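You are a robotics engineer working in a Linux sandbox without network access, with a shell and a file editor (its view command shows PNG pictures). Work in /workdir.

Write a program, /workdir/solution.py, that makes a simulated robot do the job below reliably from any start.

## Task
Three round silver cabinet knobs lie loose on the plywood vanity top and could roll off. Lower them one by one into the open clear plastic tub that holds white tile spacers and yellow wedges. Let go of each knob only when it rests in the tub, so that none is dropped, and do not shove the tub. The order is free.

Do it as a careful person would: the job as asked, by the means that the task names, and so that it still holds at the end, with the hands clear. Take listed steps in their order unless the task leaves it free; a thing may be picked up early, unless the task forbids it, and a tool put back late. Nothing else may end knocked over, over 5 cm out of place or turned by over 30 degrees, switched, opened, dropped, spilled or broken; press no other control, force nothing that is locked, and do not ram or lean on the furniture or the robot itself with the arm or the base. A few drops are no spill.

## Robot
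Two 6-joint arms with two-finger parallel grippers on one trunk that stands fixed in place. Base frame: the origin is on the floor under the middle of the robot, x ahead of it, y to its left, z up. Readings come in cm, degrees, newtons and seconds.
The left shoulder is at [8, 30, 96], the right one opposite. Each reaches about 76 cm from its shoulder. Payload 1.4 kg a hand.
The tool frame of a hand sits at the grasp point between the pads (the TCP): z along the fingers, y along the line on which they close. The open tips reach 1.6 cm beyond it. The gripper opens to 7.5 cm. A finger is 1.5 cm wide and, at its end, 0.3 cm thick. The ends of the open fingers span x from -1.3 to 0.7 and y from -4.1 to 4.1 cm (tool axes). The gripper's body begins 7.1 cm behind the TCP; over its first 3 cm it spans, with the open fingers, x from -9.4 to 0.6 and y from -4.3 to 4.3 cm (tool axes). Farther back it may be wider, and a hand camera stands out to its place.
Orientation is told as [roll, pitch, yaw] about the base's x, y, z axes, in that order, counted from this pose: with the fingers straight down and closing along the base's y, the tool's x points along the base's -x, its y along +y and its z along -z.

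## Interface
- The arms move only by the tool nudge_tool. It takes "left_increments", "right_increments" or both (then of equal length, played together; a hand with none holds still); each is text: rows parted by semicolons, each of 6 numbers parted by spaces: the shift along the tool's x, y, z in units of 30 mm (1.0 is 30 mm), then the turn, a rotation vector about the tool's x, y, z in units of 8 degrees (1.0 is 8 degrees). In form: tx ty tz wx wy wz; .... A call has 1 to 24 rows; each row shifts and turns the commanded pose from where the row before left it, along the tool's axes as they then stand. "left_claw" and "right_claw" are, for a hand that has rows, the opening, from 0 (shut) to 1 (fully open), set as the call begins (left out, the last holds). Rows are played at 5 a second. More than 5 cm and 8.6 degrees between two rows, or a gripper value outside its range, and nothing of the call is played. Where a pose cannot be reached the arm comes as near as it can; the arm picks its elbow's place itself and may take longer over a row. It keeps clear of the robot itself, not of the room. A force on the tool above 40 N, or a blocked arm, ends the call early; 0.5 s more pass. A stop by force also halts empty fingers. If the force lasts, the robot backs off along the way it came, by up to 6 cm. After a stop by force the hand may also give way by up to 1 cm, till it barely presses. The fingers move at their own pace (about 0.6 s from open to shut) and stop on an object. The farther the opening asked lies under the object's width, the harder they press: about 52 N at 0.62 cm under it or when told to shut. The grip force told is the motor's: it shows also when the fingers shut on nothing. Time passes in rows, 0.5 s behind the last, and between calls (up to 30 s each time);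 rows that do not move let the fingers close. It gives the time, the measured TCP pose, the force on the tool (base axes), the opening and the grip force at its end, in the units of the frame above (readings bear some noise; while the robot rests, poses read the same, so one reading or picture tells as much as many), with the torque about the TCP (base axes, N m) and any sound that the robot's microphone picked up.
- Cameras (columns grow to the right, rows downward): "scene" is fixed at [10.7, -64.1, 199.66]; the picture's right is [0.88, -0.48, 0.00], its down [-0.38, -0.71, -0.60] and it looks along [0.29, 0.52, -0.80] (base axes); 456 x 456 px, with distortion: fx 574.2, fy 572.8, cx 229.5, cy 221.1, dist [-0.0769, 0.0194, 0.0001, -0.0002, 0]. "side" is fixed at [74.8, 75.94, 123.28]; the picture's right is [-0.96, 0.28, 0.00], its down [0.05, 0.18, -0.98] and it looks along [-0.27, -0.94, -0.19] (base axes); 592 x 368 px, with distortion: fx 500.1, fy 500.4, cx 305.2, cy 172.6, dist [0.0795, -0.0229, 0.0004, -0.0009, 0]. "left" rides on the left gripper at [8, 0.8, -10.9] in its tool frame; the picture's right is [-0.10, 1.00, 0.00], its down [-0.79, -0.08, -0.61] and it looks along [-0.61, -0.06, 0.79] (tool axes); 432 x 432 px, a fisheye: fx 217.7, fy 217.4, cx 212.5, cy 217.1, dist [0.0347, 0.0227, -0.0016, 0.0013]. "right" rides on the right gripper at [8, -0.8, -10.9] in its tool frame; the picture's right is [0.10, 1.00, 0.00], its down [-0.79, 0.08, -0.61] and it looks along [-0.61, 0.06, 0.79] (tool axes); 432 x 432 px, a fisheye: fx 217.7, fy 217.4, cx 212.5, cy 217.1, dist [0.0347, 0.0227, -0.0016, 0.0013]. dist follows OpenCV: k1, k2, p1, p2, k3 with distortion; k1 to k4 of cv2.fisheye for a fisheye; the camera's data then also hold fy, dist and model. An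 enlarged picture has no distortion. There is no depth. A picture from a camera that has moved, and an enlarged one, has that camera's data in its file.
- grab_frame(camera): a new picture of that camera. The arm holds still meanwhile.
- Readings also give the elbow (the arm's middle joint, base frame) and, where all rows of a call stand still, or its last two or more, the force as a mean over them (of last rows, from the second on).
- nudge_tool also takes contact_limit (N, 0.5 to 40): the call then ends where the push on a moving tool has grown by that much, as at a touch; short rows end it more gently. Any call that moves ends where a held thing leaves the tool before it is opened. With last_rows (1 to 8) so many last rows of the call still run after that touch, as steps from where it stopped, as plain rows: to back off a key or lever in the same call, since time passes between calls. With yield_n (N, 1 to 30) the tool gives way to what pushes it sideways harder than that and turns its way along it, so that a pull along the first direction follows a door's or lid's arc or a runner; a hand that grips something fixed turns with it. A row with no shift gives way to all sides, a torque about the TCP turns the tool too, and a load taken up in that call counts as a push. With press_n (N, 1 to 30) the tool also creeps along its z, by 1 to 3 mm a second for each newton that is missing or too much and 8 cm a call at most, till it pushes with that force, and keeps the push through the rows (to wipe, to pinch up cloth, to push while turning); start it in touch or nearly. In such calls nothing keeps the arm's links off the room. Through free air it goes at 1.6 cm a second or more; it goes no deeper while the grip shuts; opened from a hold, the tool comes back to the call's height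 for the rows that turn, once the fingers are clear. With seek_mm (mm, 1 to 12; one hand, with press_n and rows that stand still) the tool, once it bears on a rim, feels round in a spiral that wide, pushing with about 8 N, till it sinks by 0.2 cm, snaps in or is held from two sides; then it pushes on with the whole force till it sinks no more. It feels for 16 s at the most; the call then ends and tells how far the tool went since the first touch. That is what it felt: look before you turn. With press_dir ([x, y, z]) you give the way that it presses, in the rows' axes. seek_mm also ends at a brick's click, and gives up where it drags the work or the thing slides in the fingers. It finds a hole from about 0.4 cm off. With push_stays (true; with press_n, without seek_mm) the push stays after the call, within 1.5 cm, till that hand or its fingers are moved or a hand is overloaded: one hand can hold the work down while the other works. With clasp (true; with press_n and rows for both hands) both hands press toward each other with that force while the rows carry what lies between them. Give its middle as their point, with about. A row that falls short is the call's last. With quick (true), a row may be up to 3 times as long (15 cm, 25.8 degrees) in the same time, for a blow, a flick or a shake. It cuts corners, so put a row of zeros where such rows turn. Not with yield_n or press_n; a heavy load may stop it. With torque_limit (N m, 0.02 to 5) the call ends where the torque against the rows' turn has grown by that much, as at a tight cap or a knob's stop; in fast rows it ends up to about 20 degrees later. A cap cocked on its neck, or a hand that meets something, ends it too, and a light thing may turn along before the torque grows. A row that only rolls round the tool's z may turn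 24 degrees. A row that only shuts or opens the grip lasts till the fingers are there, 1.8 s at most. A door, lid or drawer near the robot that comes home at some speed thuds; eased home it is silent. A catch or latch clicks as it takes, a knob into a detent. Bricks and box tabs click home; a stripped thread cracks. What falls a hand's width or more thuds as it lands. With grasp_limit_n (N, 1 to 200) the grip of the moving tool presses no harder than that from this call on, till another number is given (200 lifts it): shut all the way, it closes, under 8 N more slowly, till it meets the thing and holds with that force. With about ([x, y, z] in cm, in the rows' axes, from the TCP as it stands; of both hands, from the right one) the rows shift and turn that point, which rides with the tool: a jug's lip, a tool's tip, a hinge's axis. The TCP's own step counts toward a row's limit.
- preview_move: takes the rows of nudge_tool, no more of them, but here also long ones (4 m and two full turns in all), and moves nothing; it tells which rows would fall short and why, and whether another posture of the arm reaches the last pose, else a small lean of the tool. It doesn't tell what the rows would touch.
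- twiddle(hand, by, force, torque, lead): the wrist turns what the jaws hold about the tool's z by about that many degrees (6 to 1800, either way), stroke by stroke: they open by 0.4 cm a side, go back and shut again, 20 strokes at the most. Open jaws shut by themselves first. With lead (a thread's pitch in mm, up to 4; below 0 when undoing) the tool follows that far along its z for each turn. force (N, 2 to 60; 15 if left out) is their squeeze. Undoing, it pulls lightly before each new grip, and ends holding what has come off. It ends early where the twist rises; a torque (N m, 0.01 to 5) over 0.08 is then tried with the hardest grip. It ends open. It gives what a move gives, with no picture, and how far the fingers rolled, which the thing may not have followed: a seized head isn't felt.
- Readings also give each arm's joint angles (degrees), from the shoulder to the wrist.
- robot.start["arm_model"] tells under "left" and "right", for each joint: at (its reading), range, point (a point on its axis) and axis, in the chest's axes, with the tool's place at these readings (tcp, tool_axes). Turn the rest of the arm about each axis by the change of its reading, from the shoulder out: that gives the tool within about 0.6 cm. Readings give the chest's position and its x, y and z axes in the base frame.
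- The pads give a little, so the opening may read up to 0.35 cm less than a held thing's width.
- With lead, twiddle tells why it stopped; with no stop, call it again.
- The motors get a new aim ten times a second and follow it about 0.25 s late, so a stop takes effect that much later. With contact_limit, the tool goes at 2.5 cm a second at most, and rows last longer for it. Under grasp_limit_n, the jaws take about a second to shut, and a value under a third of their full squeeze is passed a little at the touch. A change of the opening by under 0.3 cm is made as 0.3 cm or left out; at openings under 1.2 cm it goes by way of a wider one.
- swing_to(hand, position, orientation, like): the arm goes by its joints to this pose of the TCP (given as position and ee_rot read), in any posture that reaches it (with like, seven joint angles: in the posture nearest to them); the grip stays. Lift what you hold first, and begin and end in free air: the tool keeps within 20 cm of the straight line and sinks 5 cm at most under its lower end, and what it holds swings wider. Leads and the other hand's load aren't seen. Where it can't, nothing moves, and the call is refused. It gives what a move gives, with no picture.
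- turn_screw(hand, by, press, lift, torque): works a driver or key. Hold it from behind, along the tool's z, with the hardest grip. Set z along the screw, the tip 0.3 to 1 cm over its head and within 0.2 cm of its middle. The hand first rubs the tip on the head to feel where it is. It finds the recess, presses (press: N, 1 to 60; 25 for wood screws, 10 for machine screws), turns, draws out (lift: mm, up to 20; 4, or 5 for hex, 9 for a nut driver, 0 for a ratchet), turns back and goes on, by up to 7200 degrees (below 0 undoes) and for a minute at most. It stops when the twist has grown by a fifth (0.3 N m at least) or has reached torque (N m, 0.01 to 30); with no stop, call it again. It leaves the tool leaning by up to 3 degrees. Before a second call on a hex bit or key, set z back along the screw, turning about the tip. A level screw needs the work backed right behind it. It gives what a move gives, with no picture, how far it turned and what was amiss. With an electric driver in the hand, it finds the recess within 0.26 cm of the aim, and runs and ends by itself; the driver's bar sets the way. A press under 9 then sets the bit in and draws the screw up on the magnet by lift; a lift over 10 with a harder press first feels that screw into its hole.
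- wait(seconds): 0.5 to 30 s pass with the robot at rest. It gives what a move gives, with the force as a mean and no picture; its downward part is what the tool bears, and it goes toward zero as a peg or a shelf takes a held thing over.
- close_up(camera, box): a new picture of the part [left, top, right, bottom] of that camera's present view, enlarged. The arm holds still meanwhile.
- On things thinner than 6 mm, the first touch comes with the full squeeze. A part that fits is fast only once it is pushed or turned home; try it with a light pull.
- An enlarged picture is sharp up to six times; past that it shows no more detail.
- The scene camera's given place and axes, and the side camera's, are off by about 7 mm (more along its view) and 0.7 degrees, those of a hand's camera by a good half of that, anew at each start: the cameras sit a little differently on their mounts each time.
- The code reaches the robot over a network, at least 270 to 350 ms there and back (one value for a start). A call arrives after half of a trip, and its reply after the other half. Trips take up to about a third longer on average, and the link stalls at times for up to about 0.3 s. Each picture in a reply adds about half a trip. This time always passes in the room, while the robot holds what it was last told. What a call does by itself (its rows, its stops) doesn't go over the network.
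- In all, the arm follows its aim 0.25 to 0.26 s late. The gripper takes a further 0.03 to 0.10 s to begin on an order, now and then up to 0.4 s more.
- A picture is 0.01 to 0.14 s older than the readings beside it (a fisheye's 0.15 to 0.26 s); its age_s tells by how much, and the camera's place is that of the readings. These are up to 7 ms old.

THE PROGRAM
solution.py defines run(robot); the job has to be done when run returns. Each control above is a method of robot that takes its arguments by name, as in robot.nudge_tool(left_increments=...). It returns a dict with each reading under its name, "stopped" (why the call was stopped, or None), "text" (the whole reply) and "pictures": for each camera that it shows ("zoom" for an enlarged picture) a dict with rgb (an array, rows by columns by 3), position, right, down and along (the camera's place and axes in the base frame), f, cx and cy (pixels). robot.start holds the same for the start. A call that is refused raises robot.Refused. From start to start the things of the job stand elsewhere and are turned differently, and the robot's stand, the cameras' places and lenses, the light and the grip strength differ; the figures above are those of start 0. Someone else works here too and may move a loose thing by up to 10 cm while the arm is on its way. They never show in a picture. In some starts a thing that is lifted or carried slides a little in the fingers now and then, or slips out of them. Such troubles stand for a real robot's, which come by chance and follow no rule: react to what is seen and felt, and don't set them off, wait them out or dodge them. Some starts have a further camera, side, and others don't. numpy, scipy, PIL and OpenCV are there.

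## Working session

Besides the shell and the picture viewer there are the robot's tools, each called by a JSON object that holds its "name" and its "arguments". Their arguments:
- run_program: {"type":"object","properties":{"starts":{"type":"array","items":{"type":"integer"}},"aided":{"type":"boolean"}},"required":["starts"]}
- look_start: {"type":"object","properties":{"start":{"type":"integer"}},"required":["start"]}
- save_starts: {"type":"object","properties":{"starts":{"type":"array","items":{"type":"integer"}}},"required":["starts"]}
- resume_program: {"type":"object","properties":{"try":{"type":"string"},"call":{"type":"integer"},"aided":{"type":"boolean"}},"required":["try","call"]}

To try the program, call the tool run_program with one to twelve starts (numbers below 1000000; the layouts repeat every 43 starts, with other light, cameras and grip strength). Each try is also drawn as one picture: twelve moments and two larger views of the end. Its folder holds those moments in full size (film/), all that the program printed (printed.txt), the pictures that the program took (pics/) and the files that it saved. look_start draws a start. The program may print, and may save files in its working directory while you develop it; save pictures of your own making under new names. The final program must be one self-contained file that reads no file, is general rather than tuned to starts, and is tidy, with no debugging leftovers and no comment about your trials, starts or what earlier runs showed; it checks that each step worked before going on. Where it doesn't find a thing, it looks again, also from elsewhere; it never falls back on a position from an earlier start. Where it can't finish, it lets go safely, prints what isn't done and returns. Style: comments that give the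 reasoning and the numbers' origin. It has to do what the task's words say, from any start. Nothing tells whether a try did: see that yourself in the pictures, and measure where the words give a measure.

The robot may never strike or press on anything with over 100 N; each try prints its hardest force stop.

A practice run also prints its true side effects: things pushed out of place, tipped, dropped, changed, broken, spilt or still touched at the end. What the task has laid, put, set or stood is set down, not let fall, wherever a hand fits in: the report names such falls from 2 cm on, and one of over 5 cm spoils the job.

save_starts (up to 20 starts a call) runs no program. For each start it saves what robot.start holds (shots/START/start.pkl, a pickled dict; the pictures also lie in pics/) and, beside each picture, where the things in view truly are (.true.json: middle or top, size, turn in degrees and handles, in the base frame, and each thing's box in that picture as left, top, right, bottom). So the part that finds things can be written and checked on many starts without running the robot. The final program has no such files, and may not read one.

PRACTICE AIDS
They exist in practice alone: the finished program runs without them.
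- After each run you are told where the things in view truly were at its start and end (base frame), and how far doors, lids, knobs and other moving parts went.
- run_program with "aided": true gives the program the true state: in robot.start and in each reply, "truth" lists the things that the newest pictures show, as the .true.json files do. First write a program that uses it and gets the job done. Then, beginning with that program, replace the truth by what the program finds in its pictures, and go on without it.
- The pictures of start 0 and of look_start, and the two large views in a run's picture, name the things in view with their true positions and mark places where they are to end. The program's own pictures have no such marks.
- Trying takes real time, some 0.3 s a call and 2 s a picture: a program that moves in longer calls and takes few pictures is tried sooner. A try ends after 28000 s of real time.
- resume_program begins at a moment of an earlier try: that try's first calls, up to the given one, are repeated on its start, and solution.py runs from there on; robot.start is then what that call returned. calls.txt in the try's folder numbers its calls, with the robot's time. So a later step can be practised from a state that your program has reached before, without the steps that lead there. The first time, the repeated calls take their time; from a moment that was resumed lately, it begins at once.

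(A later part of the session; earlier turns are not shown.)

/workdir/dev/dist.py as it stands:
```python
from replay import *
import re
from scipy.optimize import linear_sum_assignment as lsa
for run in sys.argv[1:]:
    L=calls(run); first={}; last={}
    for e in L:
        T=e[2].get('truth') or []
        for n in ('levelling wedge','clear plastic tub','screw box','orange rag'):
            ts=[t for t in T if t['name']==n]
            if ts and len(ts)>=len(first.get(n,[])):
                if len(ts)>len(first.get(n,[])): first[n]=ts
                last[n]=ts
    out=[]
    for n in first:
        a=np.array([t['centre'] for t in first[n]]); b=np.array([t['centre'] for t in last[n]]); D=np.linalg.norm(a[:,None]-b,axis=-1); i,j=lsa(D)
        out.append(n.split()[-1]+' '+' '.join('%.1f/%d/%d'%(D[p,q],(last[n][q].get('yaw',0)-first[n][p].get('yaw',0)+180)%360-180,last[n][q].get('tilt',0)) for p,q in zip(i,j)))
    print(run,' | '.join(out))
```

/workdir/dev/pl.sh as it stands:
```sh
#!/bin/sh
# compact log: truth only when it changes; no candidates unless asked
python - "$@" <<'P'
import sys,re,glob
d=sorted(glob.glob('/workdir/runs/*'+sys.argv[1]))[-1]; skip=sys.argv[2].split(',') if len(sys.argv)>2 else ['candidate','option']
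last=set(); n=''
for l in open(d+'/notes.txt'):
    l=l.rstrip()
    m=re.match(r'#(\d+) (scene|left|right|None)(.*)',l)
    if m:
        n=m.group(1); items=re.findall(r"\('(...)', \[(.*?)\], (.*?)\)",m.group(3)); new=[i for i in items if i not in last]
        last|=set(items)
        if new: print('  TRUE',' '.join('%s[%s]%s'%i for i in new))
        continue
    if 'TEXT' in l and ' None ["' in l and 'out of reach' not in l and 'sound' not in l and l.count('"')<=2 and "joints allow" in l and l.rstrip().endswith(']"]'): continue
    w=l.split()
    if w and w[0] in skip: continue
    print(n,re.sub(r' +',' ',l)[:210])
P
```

{"name": "run_program", "arguments": {"starts": [87,54,56,58,59,60,61,91], "aided": true}}

```text
start 87: the program ran to its end; ended at 443 s after 299 calls; force stops 0; side effects: none; picture: runs/037_start87/film.png
truly, at the start (base frame, cm): cabinet knob middle [56.1, 27.4, 90.8], turned 81.0 degrees; clear plastic tub middle [61.5, 0.7, 93.5], turned -90.0 degrees; cabinet knob middle [50.3, -3.7, 90.8], turned -38.0 degrees; cabinet knob middle [47.3, 20.5, 90.8], turned 98.0 degrees; construction screw middle [45.9, -19.5, 90.4], turned -88.0 degrees; construction screw middle [45.9, -19.5, 91.2], turned 92.0 degrees; construction screw middle [45.9, -19.5, 92.0], turned -88.0 degrees; construction screw middle [45.9, -19.5, 92.8], turned 91.0 degrees; construction screw middle [47.0, -20.1, 90.4], turned 92.0 degrees; construction screw middle [45.9, -19.5, 93.6], turned -88.0 degrees; construction screw middle [47.0, -20.1, 91.2], turned -88.0 degrees; construction screw middle [47.0, -20.1, 92.0], turned 92.0 degrees; construction screw middle [47.0, -20.1, 92.8], turned -88.0 degrees; construction screw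 middle [47.0, -20.1, 93.6], turned 91.0 degrees; construction screw middle [48.0, -19.4, 90.4], turned -89.0 degrees; construction screw middle [48.0, -19.4, 91.2], turned 92.0 degrees
truly, at the end (base frame, cm): cabinet knob middle [59.8, 0.9, 93.8], turned 60.0 degrees; clear plastic tub middle [61.5, 0.7, 93.5], turned -90.0 degrees; cabinet knob middle [65.2, -1.9, 92.9], turned -69.0 degrees; cabinet knob middle [65.5, 3.8, 93.2], turned -78.0 degrees; construction screw middle [45.9, -19.5, 93.6], turned -88.0 degrees; construction screw middle [45.9, -19.5, 92.8], turned 91.0 degrees; bit holder middle [48.6, -21.5, 94.7], turned -88.0 degrees; construction screw middle [45.9, -19.5, 92.0], turned -88.0 degrees; construction screw middle [47.0, -20.1, 93.6], turned 91.0 degrees; construction screw middle [45.9, -19.5, 91.2], turned 92.0 degrees; construction screw middle [47.0, -20.1, 92.8], turned -88.0 degrees; construction screw middle [47.0, -20.1, 92.0], turned 92.0 degrees; construction screw middle [47.0, -20.1, 91.2], turned -88.0 degrees; construction screw middle [47.0, -20.1, 90.4], turned 92.0 degrees; screw box middle [48.5, -19.7, 98.0], turned -88.0 degrees; construction screw middle [48.0, -19.4, 93.6], turned -89.0 degrees
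truly, parts that move: screw box lid turns from 0 (shut) to 168 (open) degrees: -0 at the start, -0 to -0 on the way, -0 at the end; left chest top drawer slides from 0 (shut) to 412 (open) mm: 0 at the start, 0 to 0 on the way, 0 at the end
Setback: a knob slipped out of the fingers.
Setback: the fingers did not close squarely on the knob.
Setback: a knob slipped out of the fingers.
Setback: the grip was too poor to carry the knob.
3 of 3 knobs were set down in the tub.

start 54: the program ran to its end; ended at 280 s after 184 calls; force stops 0; side effects: none; picture: runs/037_start54/film.png
truly, at the start (base frame, cm): cabinet knob middle [38.9, 11.8, 90.8], turned 74.0 degrees; clear plastic tub middle [56.5, 0.7, 93.5], turned -90.0 degrees; cabinet knob middle [42.5, -9.8, 90.8], turned 99.0 degrees; cabinet knob middle [45.6, 6.8, 90.8], turned -155.0 degrees; construction screw middle [40.9, -19.5, 90.4], turned -88.0 degrees; construction screw middle [40.9, -19.5, 91.2], turned 92.0 degrees; construction screw middle [42.0, -20.1, 90.4], turned 92.0 degrees; construction screw middle [40.9, -19.5, 92.0], turned -88.0 degrees; construction screw middle [42.0, -20.1, 91.2], turned -88.0 degrees; construction screw middle [42.0, -20.1, 92.0], turned 92.0 degrees; construction screw middle [40.9, -19.5, 92.8], turned 91.0 degrees; construction screw middle [42.0, -20.1, 92.8], turned -88.0 degrees; construction screw middle [40.9, -19.5, 93.6], turned -88.0 degrees; construction screw middle [42.0, -20.1, 93.6], turned 91.0 degrees; bit holder middle [43.6, -21.5, 94.7], turned -88.0 degrees; construction screw middle [43.0, -19.4, 90.4], turned -89.0 degrees
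truly, at the end (base frame, cm): cabinet knob middle [56.5, -2.4, 93.9], turned 37.0 degrees; clear plastic tub middle [56.5, 0.7, 93.5], turned -90.0 degrees; cabinet knob middle [59.6, 0.9, 93.7], turned -178.0 degrees; cabinet knob middle [55.8, 1.5, 93.7], turned -131.0 degrees; bit holder middle [43.6, -21.5, 94.7], turned -88.0 degrees; screw box middle [43.5, -19.7, 98.0], turned -88.0 degrees; construction screw middle [43.0, -19.4, 93.6], turned -89.0 degrees; screw box lid middle [43.5, -19.7, 107.3], turned to -0.0 degrees (shut 0.0, open 168.0); construction screw middle [45.0, -19.3, 93.6], turned -88.0 degrees
truly, parts that move: screw box lid turns from 0 (shut) to 168 (open) degrees: -0 at the start, -0 to -0 on the way, -0 at the end
3 of 3 knobs were set down in the tub.

start 56: the program ran to its end; ended at 293 s after 200 calls; force stops 0; side effects: none; picture: runs/037_start56/film.png
truly, at the start (base frame, cm): cabinet knob middle [63.6, 17.9, 90.8], turned -30.0 degrees; clear plastic tub middle [64.0, -1.2, 93.5], turned -58.0 degrees; cabinet knob middle [54.5, -16.2, 90.8], turned -177.0 degrees; cabinet knob middle [46.1, 0.2, 90.8], turned -62.0 degrees; construction screw middle [50.9, -24.5, 90.4], turned -88.0 degrees; construction screw middle [50.9, -24.5, 92.0], turned -88.0 degrees; construction screw middle [50.9, -24.5, 93.6], turned -88.0 degrees; construction screw middle [52.0, -25.1, 90.4], turned 92.0 degrees; construction screw middle [52.0, -25.1, 91.2], turned -88.0 degrees; construction screw middle [52.0, -25.1, 92.8], turned -88.0 degrees; construction screw middle [52.0, -25.1, 93.6], turned 91.0 degrees; construction screw middle [53.0, -24.4, 90.4], turned -89.0 degrees; construction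 screw middle [53.0, -24.4, 91.2], turned 92.0 degrees; construction screw middle [53.0, -24.4, 92.0], turned -88.0 degrees; construction screw middle [53.0, -24.4, 93.6], turned -89.0 degrees; construction screw middle [54.0, -25.0, 90.4], turned 92.0 degrees
truly, at the end (base frame, cm): cabinet knob middle [65.6, -3.8, 93.9], turned -70.0 degrees; clear plastic tub middle [64.0, -1.2, 93.5], turned -58.0 degrees; cabinet knob middle [63.0, -0.7, 93.7], turned -81.0 degrees; cabinet knob middle [66.4, 1.2, 93.7], turned -72.0 degrees; construction screw middle [50.8, -24.9, 93.6], turned -86.0 degrees; construction screw middle [50.8, -24.9, 92.8], turned 93.0 degrees; construction screw middle [50.8, -24.9, 92.0], turned -86.0 degrees; construction screw middle [50.8, -24.9, 91.2], turned 94.0 degrees; construction screw middle [50.8, -24.9, 90.4], turned -86.0 degrees; construction screw middle [51.9, -25.4, 93.6], turned 93.0 degrees; construction screw middle [51.9, -25.4, 92.8], turned -87.0 degrees; construction screw middle [51.9, -25.4, 92.0], turned 94.0 degrees; construction screw middle [51.9, -25.4, 91.2], turned -86.0 degrees; construction screw middle [51.9, -25.4, 90.4], turned 93.0 degrees; bit holder middle [53.6, -26.8, 94.7], turned -86.0 degrees; construction screw middle [52.9, -24.7, 93.6], turned -87.0 degrees
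truly, parts that move: screw box lid turns from 0 (shut) to 168 (open) degrees: -0 at the start, -0 to -0 on the way, -0 at the end
3 of 3 knobs were set down in the tub.

start 58: the program ran to its end; ended at 320 s after 189 calls; force stops 0; side effects: none; picture: runs/037_start58/film.png
truly, at the start (base frame, cm): cabinet knob middle [41.9, 8.0, 90.8], turned 34.0 degrees; clear plastic tub middle [59.7, -0.3, 93.5], turned -88.0 degrees; cabinet knob middle [48.4, -7.3, 90.8], turned -78.0 degrees; cabinet knob middle [58.1, 12.3, 90.8], turned -26.0 degrees; construction screw middle [45.9, -19.5, 90.4], turned -88.0 degrees; construction screw middle [45.9, -19.5, 91.2], turned 92.0 degrees; construction screw middle [45.9, -19.5, 92.0], turned -88.0 degrees; construction screw middle [45.9, -19.5, 92.8], turned 91.0 degrees; construction screw middle [45.9, -19.5, 93.6], turned -88.0 degrees; construction screw middle [47.0, -20.1, 92.8], turned -88.0 degrees; construction screw middle [47.0, -20.1, 93.6], turned 91.0 degrees; construction screw middle [48.0, -19.4, 90.4], turned -89.0 degrees; construction screw middle [48.0, -19.4, 92.0], turned -88.0 degrees; construction screw middle [48.0, -19.4, 92.8], turned 92.0 degrees; bit holder middle [48.6, -21.5, 94.7], turned -88.0 degrees; construction screw middle [48.0, -19.4, 93.6], turned -89.0 degrees
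truly, at the end (base frame, cm): cabinet knob middle [58.5, -0.5, 93.8], turned -7.0 degrees; clear plastic tub middle [59.7, -0.3, 93.5], turned -88.0 degrees; cabinet knob middle [63.2, 1.7, 93.3], turned -87.0 degrees; cabinet knob middle [63.2, -1.8, 93.0], turned 23.0 degrees; construction screw middle [45.9, -19.5, 93.6], turned -88.0 degrees; construction screw middle [45.9, -19.5, 92.8], turned 91.0 degrees; construction screw middle [45.9, -19.5, 92.0], turned -88.0 degrees; construction screw middle [47.0, -20.1, 93.6], turned 91.0 degrees; bit holder middle [48.6, -21.5, 94.7], turned -88.0 degrees; construction screw middle [47.0, -20.1, 92.8], turned -88.0 degrees; construction screw middle [45.9, -19.5, 90.4], turned -88.0 degrees; screw box middle [48.5, -19.7, 98.0], turned -88.0 degrees; construction screw middle [48.0, -19.4, 93.6], turned -89.0 degrees; construction screw middle [48.0, -19.4, 92.8], turned 92.0 degrees; construction screw middle [48.0, -19.4, 92.0], turned -88.0 degrees; construction screw middle [49.0, -20.0, 93.6], turned 92.0 degrees
truly, parts that move: left chest top drawer slides from 0 (shut) to 412 (open) mm: 0 at the start, 0 to 0 on the way, 0 at the end; screw box lid turns from 0 (shut) to 168 (open) degrees: -0 at the start, -0 to -0 on the way, -0 at the end
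Setback: the knob is not where it was.
3 of 3 knobs were set down in the tub.

start 59: the program ran to its end; ended at 351 s after 241 calls; force stops 0; side effects: none; picture: runs/037_start59/film.png
truly, at the start (base frame, cm): cabinet knob middle [51.5, 21.1, 90.8], turned -64.0 degrees; clear plastic tub middle [66.0, -7.1, 93.5], turned -15.0 degrees; cabinet knob middle [49.4, -13.9, 90.8], turned 79.0 degrees; cabinet knob middle [53.7, -5.7, 90.8], turned 66.0 degrees; construction screw middle [50.9, -24.5, 90.4], turned -88.0 degrees; construction screw middle [50.9, -24.5, 91.2], turned 92.0 degrees; construction screw middle [50.9, -24.5, 92.0], turned -88.0 degrees; construction screw middle [50.9, -24.5, 92.8], turned 91.0 degrees; construction screw middle [50.9, -24.5, 93.6], turned -88.0 degrees; construction screw middle [52.0, -25.1, 90.4], turned 92.0 degrees; construction screw middle [52.0, -25.1, 91.2], turned -88.0 degrees; construction screw middle [52.0, -25.1, 92.0], turned 92.0 degrees; construction screw middle [52.0, -25.1, 92.8], turned -88.0 degrees; construction screw middle [52.0, -25.1, 93.6], turned 91.0 degrees; construction screw middle [53.0, -24.4, 91.2], turned 92.0 degrees; construction screw middle [53.0, -24.4, 92.0], turned -88.0 degrees
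truly, at the end (base frame, cm): cabinet knob middle [66.6, -9.5, 93.6], turned -127.0 degrees; clear plastic tub middle [66.0, -7.1, 93.5], turned -15.0 degrees; cabinet knob middle [69.8, -8.2, 94.0], turned 146.0 degrees; cabinet knob middle [69.6, -4.3, 93.6], turned 78.0 degrees; construction screw middle [50.9, -24.5, 93.6], turned -88.0 degrees; construction screw middle [50.9, -24.5, 92.8], turned 91.0 degrees; construction screw middle [50.9, -24.5, 92.0], turned -88.0 degrees; construction screw middle [50.9, -24.5, 91.2], turned 92.0 degrees; construction screw middle [52.0, -25.1, 93.6], turned 91.0 degrees; construction screw middle [50.9, -24.5, 90.4], turned -88.0 degrees; construction screw middle [52.0, -25.1, 92.8], turned -88.0 degrees; construction screw middle [52.0, -25.1, 92.0], turned 92.0 degrees; bit holder middle [53.6, -26.5, 94.7], turned -88.0 degrees; construction screw middle [52.0, -25.1, 91.2], turned -88.0 degrees; construction screw middle [52.0, -25.1, 90.4], turned 92.0 degrees; construction screw middle [53.0, -24.4, 93.6], turned -89.0 degrees
truly, parts that move: left chest top drawer slides from 0 (shut) to 412 (open) mm: 0 at the start, 0 to 0 on the way, 0 at the end; screw box lid turns from 0 (shut) to 168 (open) degrees: -0 at the start, -0 to -0 on the way, -0 at the end
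3 of 3 knobs were set down in the tub.

start 60: the program ran to its end; ended at 314 s after 178 calls; force stops 0; side effects: none; picture: runs/037_start60/film.png
truly, at the start (base frame, cm): cabinet knob middle [55.5, 14.7, 90.8], turned -26.0 degrees; clear plastic tub middle [59.9, -7.0, 93.5], turned 130.0 degrees; cabinet knob middle [44.3, 3.2, 90.8], turned 154.0 degrees; cabinet knob middle [42.9, -2.7, 90.8], turned -118.0 degrees; construction screw middle [45.9, -24.5, 90.4], turned -88.0 degrees; construction screw middle [45.9, -24.5, 91.2], turned 92.0 degrees; construction screw middle [45.9, -24.5, 92.0], turned -88.0 degrees; construction screw middle [45.9, -24.5, 92.8], turned 91.0 degrees; construction screw middle [47.0, -25.1, 90.4], turned 92.0 degrees; construction screw middle [45.9, -24.5, 93.6], turned -88.0 degrees; construction screw middle [47.0, -25.1, 91.2], turned -88.0 degrees; construction screw middle [47.0, -25.1, 92.0], turned 92.0 degrees; construction screw middle [47.0, -25.1, 92.8], turned -88.0 degrees; construction screw middle [47.0, -25.1, 93.6], turned 91.0 degrees; construction screw middle [48.0, -24.4, 90.4], turned -89.0 degrees; bit holder middle [48.6, -26.5, 94.7], turned -88.0 degrees
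truly, at the end (base frame, cm): cabinet knob middle [63.8, -8.1, 94.0], turned -60.0 degrees; clear plastic tub middle [59.9, -7.0, 93.5], turned 130.0 degrees; cabinet knob middle [59.3, -7.6, 93.7], turned 144.0 degrees; cabinet knob middle [61.5, -4.7, 93.7], turned -112.0 degrees; construction screw middle [45.9, -24.5, 93.6], turned -88.0 degrees; construction screw middle [45.9, -24.5, 92.8], turned 91.0 degrees; construction screw middle [45.9, -24.5, 91.2], turned 92.0 degrees; construction screw middle [47.0, -25.1, 93.6], turned 91.0 degrees; construction screw middle [45.9, -24.5, 90.4], turned -88.0 degrees; construction screw middle [47.0, -25.1, 92.8], turned -88.0 degrees; bit holder middle [48.6, -26.5, 94.7], turned -88.0 degrees; construction screw middle [47.0, -25.1, 92.0], turned 92.0 degrees; construction screw middle [47.0, -25.1, 91.2], turned -88.0 degrees; construction screw middle [47.0, -25.1, 90.4], turned 92.0 degrees; construction screw middle [48.0, -24.4, 93.6], turned -89.0 degrees; screw box middle [48.5, -24.7, 98.0], turned -88.0 degrees
truly, parts that move: left chest top drawer slides from 0 (shut) to 412 (open) mm: 0 at the start, 0 to 0 on the way, 0 at the end; screw box lid turns from 0 (shut) to 168 (open) degrees: -0 at the start, -0 to -0 on the way, -0 at the end
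Setback: the knob is not where it was.
3 of 3 knobs were set down in the tub.

start 61: the program ran to its end; ended at 337 s after 211 calls; force stops 0; side effects: none; picture: runs/037_start61/film.png
truly, at the start (base frame, cm): cabinet knob middle [48.8, 29.8, 90.8], turned 71.0 degrees; clear plastic tub middle [58.9, 2.8, 93.5], turned 111.0 degrees; cabinet knob middle [42.8, -5.6, 90.8], turned 133.0 degrees; cabinet knob middle [44.2, 9.8, 90.8], turned -16.0 degrees; construction screw middle [45.9, -19.5, 90.4], turned -88.0 degrees; construction screw middle [45.9, -19.5, 91.2], turned 92.0 degrees; construction screw middle [45.9, -19.5, 92.0], turned -88.0 degrees; construction screw middle [45.9, -19.5, 92.8], turned 91.0 degrees; construction screw middle [47.0, -20.1, 90.4], turned 92.0 degrees; construction screw middle [45.9, -19.5, 93.6], turned -88.0 degrees; construction screw middle [47.0, -20.1, 91.2], turned -88.0 degrees; construction screw middle [47.0, -20.1, 92.0], turned 92.0 degrees; construction screw middle [47.0, -20.1, 92.8], turned -88.0 degrees; construction screw middle [47.0, -20.1, 93.6], turned 91.0 degrees; construction screw middle [48.0, -19.4, 90.4], turned -89.0 degrees; construction screw middle [48.0, -19.4, 91.2], turned 92.0 degrees
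truly, at the end (base frame, cm): cabinet knob middle [57.4, 0.0, 93.8], turned -1.0 degrees; clear plastic tub middle [58.9, 2.8, 93.5], turned 111.0 degrees; cabinet knob middle [59.2, 4.4, 93.7], turned 132.0 degrees; cabinet knob middle [61.6, 1.6, 93.9], turned -32.0 degrees; construction screw middle [45.9, -19.5, 93.6], turned -88.0 degrees; construction screw middle [45.9, -19.5, 92.8], turned 91.0 degrees; construction screw middle [45.9, -19.5, 92.0], turned -88.0 degrees; bit holder middle [48.6, -21.5, 94.7], turned -88.0 degrees; construction screw middle [45.9, -19.5, 91.2], turned 92.0 degrees; construction screw middle [47.0, -20.1, 92.8], turned -88.0 degrees; construction screw middle [45.9, -19.5, 90.4], turned -88.0 degrees; screw box middle [48.5, -19.7, 98.0], turned -88.0 degrees; construction screw middle [48.0, -19.4, 93.6], turned -89.0 degrees
truly, parts that move: screw box lid turns from 0 (shut) to 168 (open) degrees: -0 at the start, -0 to -0 on the way, -0 at the end; left chest top drawer slides from 0 (shut) to 412 (open) mm: 0 at the start, 0 to 0 on the way, 0 at the end
Setback: the knob may have been moved.
3 of 3 knobs were set down in the tub.

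start 91: the program ran to its end; ended at 278 s after 181 calls; force stops 0; side effects: none; picture: runs/037_start91/film.png
truly, at the start (base frame, cm): cabinet knob middle [41.7, 18.3, 90.8], turned 120.0 degrees; clear plastic tub middle [61.0, 1.3, 93.5], turned 163.0 degrees; cabinet knob middle [47.6, -1.6, 90.8], turned 155.0 degrees; cabinet knob middle [45.5, 24.5, 90.8], turned 164.0 degrees; construction screw middle [45.9, -14.5, 90.4], turned -88.0 degrees; construction screw middle [45.9, -14.5, 91.2], turned 92.0 degrees; construction screw middle [45.9, -14.5, 92.0], turned -88.0 degrees; construction screw middle [45.9, -14.5, 92.8], turned 91.0 degrees; construction screw middle [47.0, -15.1, 90.4], turned 92.0 degrees; construction screw middle [47.0, -15.1, 91.2], turned -88.0 degrees; construction screw middle [45.9, -14.5, 93.6], turned -88.0 degrees; construction screw middle [47.0, -15.1, 92.0], turned 92.0 degrees; construction screw middle [47.0, -15.1, 92.8], turned -88.0 degrees; construction screw middle [47.0, -15.1, 93.6], turned 91.0 degrees; bit holder middle [48.6, -16.5, 94.7], turned -88.0 degrees; construction screw middle [48.0, -14.4, 90.4], turned -89.0 degrees
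truly, at the end (base frame, cm): cabinet knob middle [65.4, 2.7, 94.0], turned 122.0 degrees; clear plastic tub middle [61.0, 1.3, 93.5], turned 163.0 degrees; cabinet knob middle [63.3, -1.9, 93.9], turned 130.0 degrees; cabinet knob middle [61.5, 1.2, 93.5], turned 152.0 degrees
truly, parts that move: left chest top drawer slides from 0 (shut) to 412 (open) mm: 0 at the start, 0 to 0 on the way, 0 at the end; screw box lid turns from 0 (shut) to 168 (open) degrees: -0 at the start, -0 to -0 on the way, -0 at the end
3 of 3 knobs were set down in the tub.
```

```bash
cd /workdir/dev; export OMP_NUM_THREADS=1; python dist.py 037; ./pl.sh 037_start56 candidate,lower | head -90
```

```text
  TRUE cab[63.6, 17.9, 90.8]0 cle[64.0, -1.2, 93.5]-58.0 cab[54.5, -16.2, 90.8]0 cab[46.1, 0.2, 90.8]0
1  mount left True [ 0.06 -0.14 0.17]
5  mount right True [-0.34 0.14 0.32]
10  box <[ 52. -27.5 89.6] yaw95 ax[0. 0.]> 0.65
11  tub scene <[62.97 -2.93 89.6 ] yaw-58 ax[ 0. -0.]> 0.61
17  ways <[ 53.23 -18.23 89.6 ] yaw0 ax[0. 0.]> [('left', None, -1.31), ('right', None, -0.62), ('left', 0, -inf), ('right', 0, -inf)]
17  ways <[62.68 16.61 89.6 ] yaw-0 ax[ 0. -0.]> [('left', None, 1.0), ('right', None, -inf)]
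17  ways <[44.75 -1.48 89.6 ] yaw-0 ax[ 0. -0.]> [('left', None, 1.0), ('right', None, 1.84)]
17  task <[ 53.23 -18.23 89.6 ] yaw0 ax[0. 0.]> right None [-1.5 -1.6 3.17] 0 61.32
17  task <[62.68 16.61 89.6 ] yaw-0 ax[ 0. -0.]> left None [ 3. -0. 3.29] 0 68.48
17  task <[44.75 -1.48 89.6 ] yaw-0 ax[ 0. -0.]> right None [-0.75 2.4 2.98] 0 65.37
17  pick left <[62.61 16.63 89.6 ] h-13 t40.0> 2.50
17  pick left <[62.61 16.63 89.6 ] h-13 t40.0> 2.50
17  via left <[62.96 16.54 95.6 ] h-13 t46.1>
20  sight left <[63.86 17.24 89.89] yaw0 ax[-1.1 1.1]> 0.50 <[62.88 16.91 95.87] h-12 t46.4>
20  learnt [-1.09 -0.72 -0.28] [-0.47 1.03 0.49]
21  sight left <[62.61 16.62 89.66] yaw-0 ax[-0.8 0.5]> 0.53 <[61.78 16.18 95.59] h-12 t45.4>
21  pick left <[62.48 16.68 89.6 ] h-13 t40.0> 2.50
24  sight left <[62.59 16.94 89.66] yaw-0 ax[-1. -0.3]> 0.40 <[62.68 16.63 92.88] h-13 t43.2>
31  sight left <[62.52 16.81 89.67] yaw0 ax[ 0.4 -0. ]> 0.39 <[62.42 17. 90.98] h-13 t41.3>
35  sight left <[62.58 16.7 89.46] yaw-0 ax[-0.1 -0.4]> 0.39 <[62.32 16.87 89.67] h-13 t40.1>
35  rim [-0.34 -0.11 0.05] [-0.19 0.16 0.22] [-0.07 -0.07 -0.78]
37  sight left <[62.62 16.66 89.69] yaw-0 ax[-0.2 -0.1]> 0.35 <[62.4 16.82 90. ] h-14 t40.3>
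42  sight left <[62.69 16.66 89.49] yaw0 ax[-0.2 0.6]> 0.37 <[62.51 16.68 89.67] h-13 t40.2>
42  rim [-0.27 0.02 -0.05] [-0.11 0.01 0.18] [-0.07 -0.11 -0.74]
42  shut 2.94
42  shut 2.92
  TRUE cab[63.5, 17.9, 92.2]1
47  held [-0.25 -0. -0.09] 0.43 0.40 2.92
47  ways <[ 53.23 -18.23 89.6 ] yaw0 ax[0. 0.]> [('left', None, -0.45), ('right', None, -0.62), ('left', 0, -inf), ('right', 0, -inf)]
47  ways <[44.75 -1.48 89.6 ] yaw-0 ax[ 0. -0.]> [('left', None, 1.03), ('right', None, 1.66)]
47  drop [ 3. -0. 3.29] <[64.63 -5.56 93.43] h-50 t58.0> <[ 64.51 -5.5 100.94] h-49 t64.0> 1.07
47  via left <[ 62.14 5.76 102.94] h-49 t64.0>
47  via left <[ 59.23 0.51 100.94] h-49 t64.0>
  TRUE cab[59.8, 2.5, 101.9]25
50  held [-0.25 -0.01 -0.07] 0.28 0.36 2.90
51  tub sight <[62.64 -2.23 89.86] yaw-56 ax[ 0.8 -1.1]> 0.69 <[62.97 -2.93 89.6 ] yaw-58 ax[ 0. -0.]> <[ 58.85 0.89 101.24] h-49 t64.1> 1.50
51  learnt [-0.89 -1.25 -0.67] [-0.45 1.44 0.39]
51  ways <[ 53.23 -18.23 89.6 ] yaw0 ax[0. 0.]> [('left', None, -0.45), ('right', None, -0.62), ('left', 0, -inf), ('right', 0, -inf)]
51  ways <[44.75 -1.48 89.6 ] yaw-0 ax[ 0. -0.]> [('left', None, 1.06), ('right', None, 1.68)]
51  drop [ 3. -0. 3.29] <[64.7 -5.49 93.43] h-50 t58.0> <[ 64.58 -5.43 100.95] h-49 t64.0> 1.08
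51  via left <[ 64.58 -5.43 100.95] h-49 t64.0>
  TRUE cab[65.4, -3.1, 102.2]24
54  tub sight <[62.81 -3.32 89.69] yaw-56 ax[-0.2 -0.1]> 0.70 <[62.97 -2.93 89.6 ] yaw-56 ax[ 0. -0.]> <[ 64.63 -5.3 101.34] h-49 t64.2> 0.80
54  learnt [-0.71 -0.84 -0.75] [-0.37 1.43 0.24]
54  drop [ 3. -0. 3.29] <[64.71 -5.48 93.43] h-50 t58.0> <[ 64.59 -5.42 100.95] h-49 t64.0> 1.08
  TRUE cab[65.3, -3.6, 99.2]21
57  tub sight <[62.97 -2.9 89.58] yaw-56 ax[0.2 0. ]> 0.71 <[62.97 -2.93 89.6 ] yaw-56 ax[ 0. -0.]> <[64.65 -5.4 98.26] h-49 t61.6> 0.00
57  learnt [-0.72 -0.88 -0.73] [-0.44 1.38 0.35]
  TRUE cab[65.3, -3.6, 97.3]20
59  tub sight <[62.97 -2.97 89.55] yaw-56 ax[0.1 0.1]> 0.71 <[62.97 -2.93 89.6 ] yaw-56 ax[ 0. -0.]> <[64.69 -5.52 96.28] h-49 t60.2> 0.00
59  learnt [-0.73 -0.85 -0.68] [-0.49 1.38 0.45]
60  held [-0.2 -0.01 -0.12] 0.08 0.34 2.88
  TRUE cab[65.6, -3.8, 93.9]7
72  stowed <[64.95 -5.85 93.01] yaw-36 ax[-11.3 13.7]> <[64.82 -5.58 92.79] yaw0 ax[-4. 6.6]> 0.51
73  look 0
73  via left <[ 59.26 4.71 104.85] h-48 t63.4>
73  via left <[18.01 50.8 96.1 ] h60 t5.0>
80  box <[ 52. -27.5 89.6] yaw95 ax[0. 0.]> 0.65
81  tub scene <[62.98 -2.93 89.6 ] yaw-58 ax[ 0. -0.]> 0.51
81  stayed 67.56 0.00
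86  ways <[ 53.22 -18.23 89.6 ] yaw-0 ax[ 0. -0.]> [('left', None, -0.68), ('right', None, -0.62), ('left', 0, -inf), ('right', 0, -inf)]
86  ways <[44.75 -1.48 89.6 ] yaw-0 ax[ 0. -0.]> [('left', None, -0.45), ('right', None, 1.0)]
86  task <[ 53.22 -18.23 89.6 ] yaw-0 ax[ 0. -0.]> right None [-0.75 -1.6 3.07] 0 61.37
86  task <[44.75 -1.48 89.6 ] yaw-0 ax[ 0. -0.]> right None [-2.25 2.4 3.17] 0 65.16
86  pick right <[44.69 -1.52 89.6 ] h36 t40.0> 2.50
86  pick right <[44.69 -1.52 89.6 ] h36 t40.0> 2.50
86  via right <[45.04 -1.26 95.6 ] h36 t47.4>
90  sight right <[45.24 -1.19 88.55] yaw-0 ax[1.8 1.5]> 0.59 <[44.82 -1.63 95.57] h36 t47.0>
90  learnt [-1.77 -1.16 1.02] [-0.09 -1.87 0.1 ]
91  sight right <[44.76 -1.47 89.6 ] yaw-0 ax[0.6 0.5]> 0.61 <[44.15 -2.05 96.6 ] h36 t48.9>
91  pick right <[44.76 -1.46 89.6 ] h36 t40.0> 2.50
95  sight right <[44.75 -1.46 89.74] yaw-0 ax[0.2 0.1]> 0.57 <[45.04 -1.23 92.75] h36 t44.2>
97  sight right <[44.76 -1.48 89.63] yaw-0 ax[0.3 0.2]> 0.56 <[44.8 -1.35 91.51] h36 t42.7>
102  sight right <[44.84 -1.48 89.64] yaw-0 ax[-0.1 -0.4]> 0.54 <[44.64 -1.53 89.76] h36 t39.8>
102  rim [-0.32 -0.07 -0.09] [-0.14 -0.01 0.13] [ 0.07 0.04 -0.83]
102  shut 2.99
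102  shut 2.94
  TRUE cab[45.9, 0.2, 92.2]1
107  held [-0.04 -0.01 -0.24] 0.09 0.44 2.94
107  ways <[ 53.22 -18.23 89.6 ] yaw-0 ax[ 0. -0.]> [('left', None, -0.68), ('right', None, -0.62), ('left', 0, -inf), ('right', 0, -inf)]
107  drop [-2.25 2.4 3.17] <[63.95 0.53 93.43] h45 t59.5> <[ 63.81 0.47 101.07] h44 t65.9> 0.92
107  via right <[ 50.96 -1.84 103.07] h44 t65.9>
107  via right <[ 58.06 -5.1 101.07] h44 t65.9>
  TRUE cab[58.6, -4.3, 102.2]28
111  held [ 0.63 -0.55 -0.45] 2.09 0.23 2.69
111  held [ 0.38 -0.04 -0.18] 12.24 0.47 2.69
112  tub sight <[63.01 -2.55 89.22] yaw-58 ax[-0. 0.2]> 0.72 <[62.97 -2.93 89.6 ] yaw-56 ax[ 0. -0.]> <[ 57.91 -5.08 101.47] h44 t65.9> 1.50
112  learnt [-1.8 -1.59 1.18] [ 0. -2.74 0.14]
112  ways <[ 53.22 -18.23 89.6 ] yaw-0 ax[ 0. -0.]> [('left', None, -0.89), ('right', None, -0.62), ('left', 0, -inf), ('right', 0, -inf)]Traceback (most recent call last):
  File "/workdir/dev/dist.py", line 5, in <module>
    L=calls(run); first={}; last={}
  File "/workdir/dev/replay.py", line 10, in calls
    def calls(run): return [e for e in pickle.load(open(rundir(run)+'/log.pkl','rb')) if e[0]!='note']
                                                        ~~~~~~^^^^^
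  File "/workdir/dev/replay.py", line 9, in rundir
    def rundir(run): return sorted(glob.glob('/workdir/runs/*'+run))[-1]
                            ~~~~~~~~~~~~~~~~~~~~~~~~~~~~~~~~~~~~~~~~^^^^
IndexError: list index out of range
Exception ignored on flushing sys.stdout:
BrokenPipeError: [Errno 32] Broken pipe
```

```bash
cd /workdir/dev; ./pl.sh 037_start87 candidate,lower,via,learnt,ways,task,box | cut -c1-170 | head -170
```

```text
  TRUE cab[56.1, 27.4, 90.8]0 cle[61.5, 0.7, 93.5]-90.0 cab[50.3, -3.7, 90.8]0 cab[47.3, 20.5, 90.8]0
1  mount left True [0.65 0.47 0.38]
5  mount right True [-0.2 0.13 0.24]
11  tub scene <[60.03 2.05 89.6 ] yaw-90 ax[ 0. -0.]> 0.61
14  pick left <[46.16 21.5 89.6 ] h-12 t40.0> 2.50
14  pick left <[46.16 21.5 89.6 ] h-12 t40.0> 2.50
17  sight left <[47.59 20.09 89.48] yaw0 ax[0. 1.6]> 0.53 <[46.35 21.53 95.43] h-12 t48.0>
18  sight left <[46.16 21.51 89.61] yaw0 ax[-0.3 0.5]> 0.57 <[44.95 22.77 95.57] h-11 t47.9>
18  pick left <[46.06 21.57 89.6 ] h-12 t40.0> 2.50
20  sight left <[46.07 21.52 89.59] yaw0 ax[-0.1 0.3]> 0.57 <[46.37 21.64 92.6 ] h-11 t44.4>
22  sight left <[46.04 21.52 89.59] yaw0 ax[0. 0.1]> 0.59 <[46.34 21.42 91.13] h-12 t42.2>
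29  sight left <[46.15 21.65 89.56] yaw0 ax[-0.6 -0. ]> 0.51 <[46.12 21.49 89.73] h-12 t40.6>
29  rim [-0.14 0.16 -0.19] [ 0.05 -0.17 0.16] [-0.84 0.27 -1.05]
29  shut 2.87
29  shut 2.83
29 #32 TEXT 48.7 stopped in row 4 (left hand): the held thing left the tool; the commanded pose is now the measured one ['stopped in row 4 (left hand): the held thing lef
29 >> Setback: a knob slipped out of the fingers.
  TRUE cab[48.8, 20.1, 90.9]0
37  tub scene <[60.03 2.05 89.6 ] yaw-90 ax[ 0. -0.]> 0.62
37  stayed 59.94 0.00
40  pick left <[48.98 -2.09 89.6 ] h8 t42.5> 1.77
43  tub sight <[60.55 1.71 89.45] yaw-90 ax[0.8 0.9]> 0.75 <[60.03 2.05 89.6 ] yaw-90 ax[ 0. -0.]> <[49.27 -2.37 98.85] h2 t47.0> 1.50
44  sight left <[48.32 -2.43 89.86] yaw0 ax[-0. -0.1]> 0.57 <[48.64 -2.15 98.82] h3 t47.7>
44  pick left <[48.98 -2.09 89.6 ] h8 t42.5> 1.83
47  tub sight <[60.67 2.32 89.36] yaw-90 ax[0.6 0.5]> 0.72 <[60.03 2.05 89.6 ] yaw-90 ax[ 0. -0.]> <[49.15 -2.31 95.45] h3 t46.8> 0.30
48  sight left <[48.69 -2.4 89.57] yaw0 ax[-0.3 -0.4]> 0.49 <[48.47 -2.61 95.58] h4 t47.2>
49  sight left <[48.71 -2.1 89.73] yaw0 ax[-0.2 0.1]> 0.44 <[48.81 -2.27 95.61] h3 t47.0>
49  pick left <[48.66 -2.1 89.6 ] h8 t42.5> 1.99
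51  sight left <[48.7 -2.04 89.63] yaw0 ax[-0.1 -0.1]> 0.53 <[48.77 -2.16 92.89] h5 t45.1>
53  sight left <[48.66 -2.06 89.6 ] yaw0 ax[-0.1 -0. ]> 0.43 <[48.87 -2.3 91.33] h7 t44.0>
56  sight left <[48.59 -2.04 89.6 ] yaw0 ax[0.3 0.1]> 0.42 <[48.62 -2.1 89.74] h8 t42.9>
56  rim [-0.16 0.06 -0.2 ] [ 0.07 -0.05 0.14] [-0.23 0.01 -0.66]
56  shut 3.08
56  shut 3.04
  TRUE cab[50.4, -3.8, 92.6]2
61  held [-0.32 0.01 -0.04] 1.16 0.39 3.04
61  drop [2.25 2.4 3.04] <[62.35 -0.17 92.99] h-17 t52.0> <[ 62.26 -0.11 100.75] h-18 t59.0> 0.62
  TRUE cab[55.8, 0.7, 101.8]20
66  held [-0.18 0.02 -0.03] 4.07 0.44 3.04
67  tub sight <[60.45 2.57 89.5 ] yaw-89 ax[-0.7 0.1]> 0.74 <[60.03 2.05 89.6 ] yaw-90 ax[ 0. -0.]> <[ 54.66 2.43 100.91] h-18 t58.9> 1.50
67  drop [2.25 2.4 3.04] <[62.48 -0.2 93.19] h-17 t52.0> <[ 62.37 -0.13 100.95] h-18 t59.0> 0.54
  TRUE cab[63.7, -1.4, 101.8]20
69  tub sight <[59.78 2.1 89.78] yaw-89 ax[-0.8 -0.1]> 0.71 <[60.03 2.05 89.6 ] yaw-89 ax[ 0. -0.]> <[ 62.23 -0.04 101.07] h-18 t58.9> 0.83
69  drop [2.25 2.4 3.04] <[62.49 -0.17 93.16] h-17 t50.5> <[ 62.37 -0.1 100.92] h-18 t57.5> 0.60
  TRUE cab[63.7, -1.3, 99.3]17
72  tub sight <[60.02 1.89 89.51] yaw-89 ax[ 0.8 -0.1]> 0.70 <[60.03 2.05 89.6 ] yaw-89 ax[ 0. -0.]> <[62.39 -0.11 98.33] h-18 t54.9> 0.00
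  TRUE cab[63.8, -1.4, 96.7]14
74  tub sight <[59.99 2.03 89.66] yaw-89 ax[-0.1 -0.2]> 0.76 <[60.03 2.05 89.6 ] yaw-89 ax[ 0. -0.]> <[62.42 -0.06 95.87] h-17 t52.6> 0.00
75  held [-0.19 0.02 -0.03] 0.46 0.39 3.04
  TRUE cab[64.2, -1.8, 93.2]7
89  stowed <[62.71 -0.09 92.43] yaw-26 ax[-12. 3.1]> <[62.79 -0.37 92.12] yaw-0 ax[-0.3 -5.3]> 0.55
90  look 0
96  tub scene <[60.05 2.04 89.6 ] yaw-90 ax[ 0. -0.]> 0.47
96  stayed 55.94 0.00
98  pick left <[54.88 28.18 89.6 ] h-2 t40.0> 2.50
98  pick left <[54.88 28.18 89.6 ] h-2 t40.0> 2.50
101  sight left <[54.71 28.8 89.41] yaw0 ax[-0.1 -0.5]> 0.57 <[55.14 28.44 95.68] h-1 t47.0>
102  sight left <[54.97 28.18 89.59] yaw0 ax[-0.3 -0.1]> 0.56 <[55.39 27.87 95.88] h-2 t46.9>
102  pick left <[54.88 28.17 89.6 ] h-2 t40.0> 2.50
109  sight left <[54.96 28.42 89.66] yaw0 ax[-0.1 -0.2]> 0.53 <[54.92 28.1 93.05] h-2 t44.0>
111  sight left <[54.98 28.42 89.53] yaw0 ax[-0.1 0.3]> 0.46 <[55.2 28.41 91.82] h-2 t42.5>
116  sight left <[55.05 28.38 89.54] yaw0 ax[-0.3 -0.1]> 0.46 <[55.04 28.4 89.71] h-2 t40.1>
116  rim [-0.15 -0.02 -0.17] [0.06 0.02 0.17] [-0.4 -0.01 -0.89]
116  shut 3.06
116  shut 2.91
116 >> Setback: the fingers did not close squarely on the knob.
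  TRUE cab[56.2, 27.3, 90.9]0
125  tub scene <[60.05 2.04 89.6 ] yaw-90 ax[ 0. -0.]> 0.47
125  stayed 56.19 0.00
127  pick left <[47.64 21.09 89.6 ] h-12 t40.0> 2.50
127  pick left <[47.64 21.09 89.6 ] h-12 t40.0> 2.50
130  sight left <[47.56 20.82 89.63] yaw0 ax[0.6 0.2]> 0.58 <[47.66 21.2 95.25] h-11 t47.9>
131  sight left <[47.68 21.09 89.61] yaw0 ax[ 0.4 -0.1]> 0.57 <[47.76 21.44 95.24] h-11 t48.3>
131  pick left <[47.64 21.1 89.6 ] h-12 t40.0> 2.50
138  sight left <[47.64 21.12 89.64] yaw0 ax[-0.1 0.1]> 0.58 <[47.74 20.97 92.84] h-12 t44.7>
140  sight left <[47.67 21.29 89.58] yaw0 ax[ 0. -0.]> 0.55 <[47.69 21.05 91.44] h-12 t42.7>
142  sight left <[47.78 21.29 89.55] yaw0 ax[-0.7 0. ]> 0.53 <[47.62 21.2 89.7 ] h-12 t40.3>
142  rim [-0.26 0.12 -0.1 ] [-0.09 -0.1 0.16] [ 0.23 0.05 -0.1 ]
142  shut 3.08
142  shut 3.02
  TRUE cab[48.8, 20.1, 92.0]1
146  held [-0.23 0.02 -0.13] 0.40 0.42 3.02
146  drop [-2.25 2.4 3.17] <[62.47 4.35 93.22] h13 t53.5> <[ 62.36 4.42 100.86] h9 t58.9> 1.00
146 #147 TEXT 218.8 stopped in row 8 (left hand): the held thing left the tool; the commanded pose is now the measured one ['stopped in row 8 (left hand): the held thing 
146 >> Setback: a knob slipped out of the fingers.
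  TRUE cab[42.6, 23.6, 90.7]109
151  tub scene <[60.05 2.04 89.6 ] yaw-90 ax[ 0. -0.]> 0.47
151  stayed 55.81 0.00
153  pick right <[41.67 24.66 89.78] h56 t45.0> 2.18
153  pick right <[41.67 24.66 89.78] h56 t45.0> 2.18
159  sight right <[41.48 25.01 91.8 ] h145 t73.8> 0.47 <[41.67 25.01 96.06] h56 t50.7>
160  sight right <[42.64 23.97 91.23] h145 t73.8> 0.49 <[42.84 23.99 95.46] h56 t50.7>
160  pick right <[41.72 24.73 89.78] h56 t47.5> 1.50
164  sight right <[42.59 24. 91.19] h147 t73.7> 0.52 <[41.72 24.79 91.73] h56 t49.2>
166  sight right <[42.57 24.01 91.14] h147 t74.2> 0.51 <[41.71 24.83 91.75] h56 t49.2>
173  sight right <[42.55 23.72 91.24] h145 t73.4> 0.52 <[41.72 24.87 90.03] h56 t49.4>
173  rim [-0.28 -0.13 -0.86] [0.1 0.39 0.23] [-0.14 -1.1 -1.93]
173  shut 2.83
173  shut 2.81
  TRUE cab[41.6, 23.0, 91.3]109
177  held [-0.54 0.06 -0.78] 4.42 0.49 2.81
177  drop [-2.25 2.4 3.17] <[62.59 4.71 93.14] h21 t53.5> <[ 62.5 4.65 100.77] h22 t60.1> 1.12
  TRUE cab[54.6, 1.4, 101.4]91
182  held [-0.39 -0.02 -0.68] 17.98 0.52 2.43
183  tub sight <[61.44 1.66 89.43] yaw-93 ax[ 0. -2.9]> 0.65 <[60.03 2.05 89.6 ] yaw-89 ax[ 0. -0.]> <[ 54.39 1.93 100.75] h22 t60.1> 1.50
183  drop [-2.25 2.4 3.17] <[62.7 4.66 93.65] h21 t53.5> <[ 62.55 4.57 101.28] h22 t60.1> 0.82
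  TRUE cab[63.6, 3.4, 102.1]89
185  tub sight <[59.65 2.43 89.82] yaw-92 ax[-0.8 -0.2]> 0.57 <[60.03 2.05 89.6 ] yaw-93 ax[ 0. -0.]> <[ 61.96 4.9 101.66] h22 t60.1> 0.97
185  drop [-2.25 2.4 3.17] <[62.69 4.68 93.65] h21 t53.5> <[ 62.54 4.58 101.28] h22 t60.1> 0.90
  TRUE cab[63.8, 3.5, 99.5]89
188  tub sight <[60.12 2.08 89.43] yaw-93 ax[-0.1 -0.1]> 0.62 <[60.03 2.05 89.6 ] yaw-92 ax[ 0. -0.]> <[62.59 4.63 98.69] h22 t57.5> 0.00
  TRUE cab[63.9, 3.6, 97.4]89
190  tub sight <[60.01 2. 89.59] yaw-92 ax[ 0.8 -0.3]> 0.62 <[60.03 2.05 89.6 ] yaw-93 ax[ 0. -0.]> <[62.66 4.7 96.78] h22 t55.8> 0.00
191  held [-0.4 -0.02 -0.69] 0.19 0.44 2.43
  TRUE cab[65.2, -1.9, 92.9]22 cab[65.5, 3.8, 93.2]99
205  stowed <[62.84 3.46 94.11] h109 t91.2> <[64.11 3.93 93.79] h89 t75.5> 0.28
206  look 0
213  tub scene <[60.02 1.99 89.6 ] yaw-90 ax[ 0. -0.]> 0.43
213  stayed 47.38 0.00
214  pick left <[54.95 28.08 89.6 ] h-2 t40.0> 2.50
214  pick left <[54.95 28.08 89.6 ] h-2 t40.0> 2.50
217  sight left <[55.13 28.34 89.65] yaw-0 ax[ 0.2 -0.2]> 0.56 <[55.05 28.36 95.85] h-2 t47.2>
218  sight left <[55.03 28.08 89.6 ] yaw0 ax[-0.1 -0.1]> 0.56 <[54.93 28.11 95.8 ] h-2 t47.4>
218  pick left <[54.95 28.08 89.6 ] h-2 t40.0> 2.50
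224  sight left <[55.02 28.2 89.67] yaw0 ax[-0.1 0.1]> 0.48 <[55.17 28.08 92.56] h-2 t43.8>
226  sight left <[54.98 28.21 89.52] yaw0 ax[0.1 0.1]> 0.43 <[55.02 28.09 91.68] h-2 t42.6>
228  sight left <[55.11 28.33 89.59] yaw0 ax[-0.4 -0.2]> 0.42 <[54.81 28.18 89.76] h-2 t40.2>
228  rim [-0.37 0.16 0.02] [-0.23 -0.15 0.18] [ 0.17 0.06 -0.16]
228  shut 3.02
228  shut 2.98
  TRUE cab[56.6, 27.4, 91.8]12
233  held [-0.37 0.18 0.07] 0.41 0.21 2.70
233  held [-0.34 0.03 0.6 ] 13.20 0.48 2.70
233 >> Setback: the grip was too poor to carry the knob.
  TRUE cab[56.7, 27.3, 90.9]0
250  tub scene <[60.02 1.98 89.6 ] yaw-90 ax[ 0. -0.]> 0.42
250  stayed 47.81 0.00
251  pick left <[55.48 28.09 89.6 ] h-2 t40.0> 2.50
251  pick left <[55.48 28.09 89.6 ] h-2 t40.0> 2.50
254  sight left <[55.56 28.05 89.58] yaw0 ax[0.2 0.1]> 0.56 <[55.48 28.39 95.72] h-1 t46.8>
255  sight left <[55.51 28.09 89.63] yaw0 ax[0.1 0.1]> 0.57 <[55.46 28.41 95.75] h-1 t46.9>
255  pick left <[55.45 28.1 89.6 ] h-2 t40.0> 2.50
257  sight left <[55.49 28.08 89.63] yaw0 ax[0.4 0.3]> 0.46 <[55.89 28.14 92.8 ] h-2 t43.9>
259  sight left <[55.51 28.1 89.59] yaw0 ax[0.1 0.3]> 0.43 <[55.76 28.06 91.03] h-2 t41.8>
263  sight left <[55.6 28.2 89.56] yaw0 ax[-0.6 -0.3]> 0.42 <[55.45 28.07 89.73] h-2 t40.3>
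263  rim [-0.25 0.13 -0.08] [-0.08 -0.13 0.18] [-0.24 -0.19 -0.86]
263  shut 2.85
263  shut 2.81
  TRUE cab[56.6, 27.3, 92.0]1
267  held [-0.26 0.01 -0.11] 1.30 0.43 2.81
267  drop [ 0. -0.8 2.95] <[59.1 2.1 92.73] h-7 t40.0> <[ 59.03 2.14 100.57] h-10 t47.2> 0.89
  TRUE cab[52.0, 3.2, 101.3]7
271  held [-0.27 0. -0.1 ] 0.48 0.30 2.81
272  tub sight <[60.51 1.32 89.63] yaw-90 ax[-1.3 1.2]> 0.63 <[60.03 2.05 89.6 ] yaw-92 ax[ 0. -0.]> <[ 50.77 3.93 100.36] h-11 t46.3> 1.50
272  drop [ 0. -0.8 2.95] <[59.1 2.08 92.72] h-7 t40.0> <[ 59.02 2.12 100.57] h-10 t47.2> 0.81
  TRUE cab[60.2, 0.7, 101.6]9
274  tub sight <[59.96 2.31 90.13] yaw-90 ax[-1.1 0.4]> 0.59 <[60.03 2.05 89.6 ] yaw-90 ax[ 0. -0.]> <[ 58.87 2.21 100.98] h-10 t47.6> 0.89
274  drop [ 0. -0.8 2.95] <[59.08 2.07 92.73] h-7 t38.5> <[ 59. 2.12 100.58] h-11 t45.7> 0.94
  TRUE cab[60.2, 0.8, 98.8]5
277  tub sight <[60.13 1.98 89.59] yaw-90 ax[-0.1 0.3]> 0.60 <[60.03 2.05 89.6 ] yaw-90 ax[ 0. -0.]> <[59.01 2.03 97.69] h-10 t42.8> 0.00
  TRUE cab[60.4, 0.8, 96.8]3
279  tub sight <[60.1 1.97 89.58] yaw-91 ax[0.5 0. ]> 0.56 <[60.03 2.05 89.6 ] yaw-90 ax[ 0. -0.]> <[59.1 2.07 95.64] h-9 t41.0> 0.00
280  held [-0.26 -0. -0.1 ] 0.41 0.23 2.81
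280  held [-0.51 -0.1 0.4 ] 17.36 0.28 2.81
  TRUE cab[59.8, 0.9, 93.8]10
292  stowed <[59.47 2.18 92.75] yaw-5 ax[17.2 -2.3]> <[58.19 2.58 92.66] yaw-0 ax[-6.7 -6.8]> 0.50
293  look 0
298  tub scene <[59.86 2. 89.6 ] yaw-93 ax[ 0. -0.]> 0.24
298  stayed 34.75 0.00
299 >> 3 of 3 knobs were set down in the tub.
```

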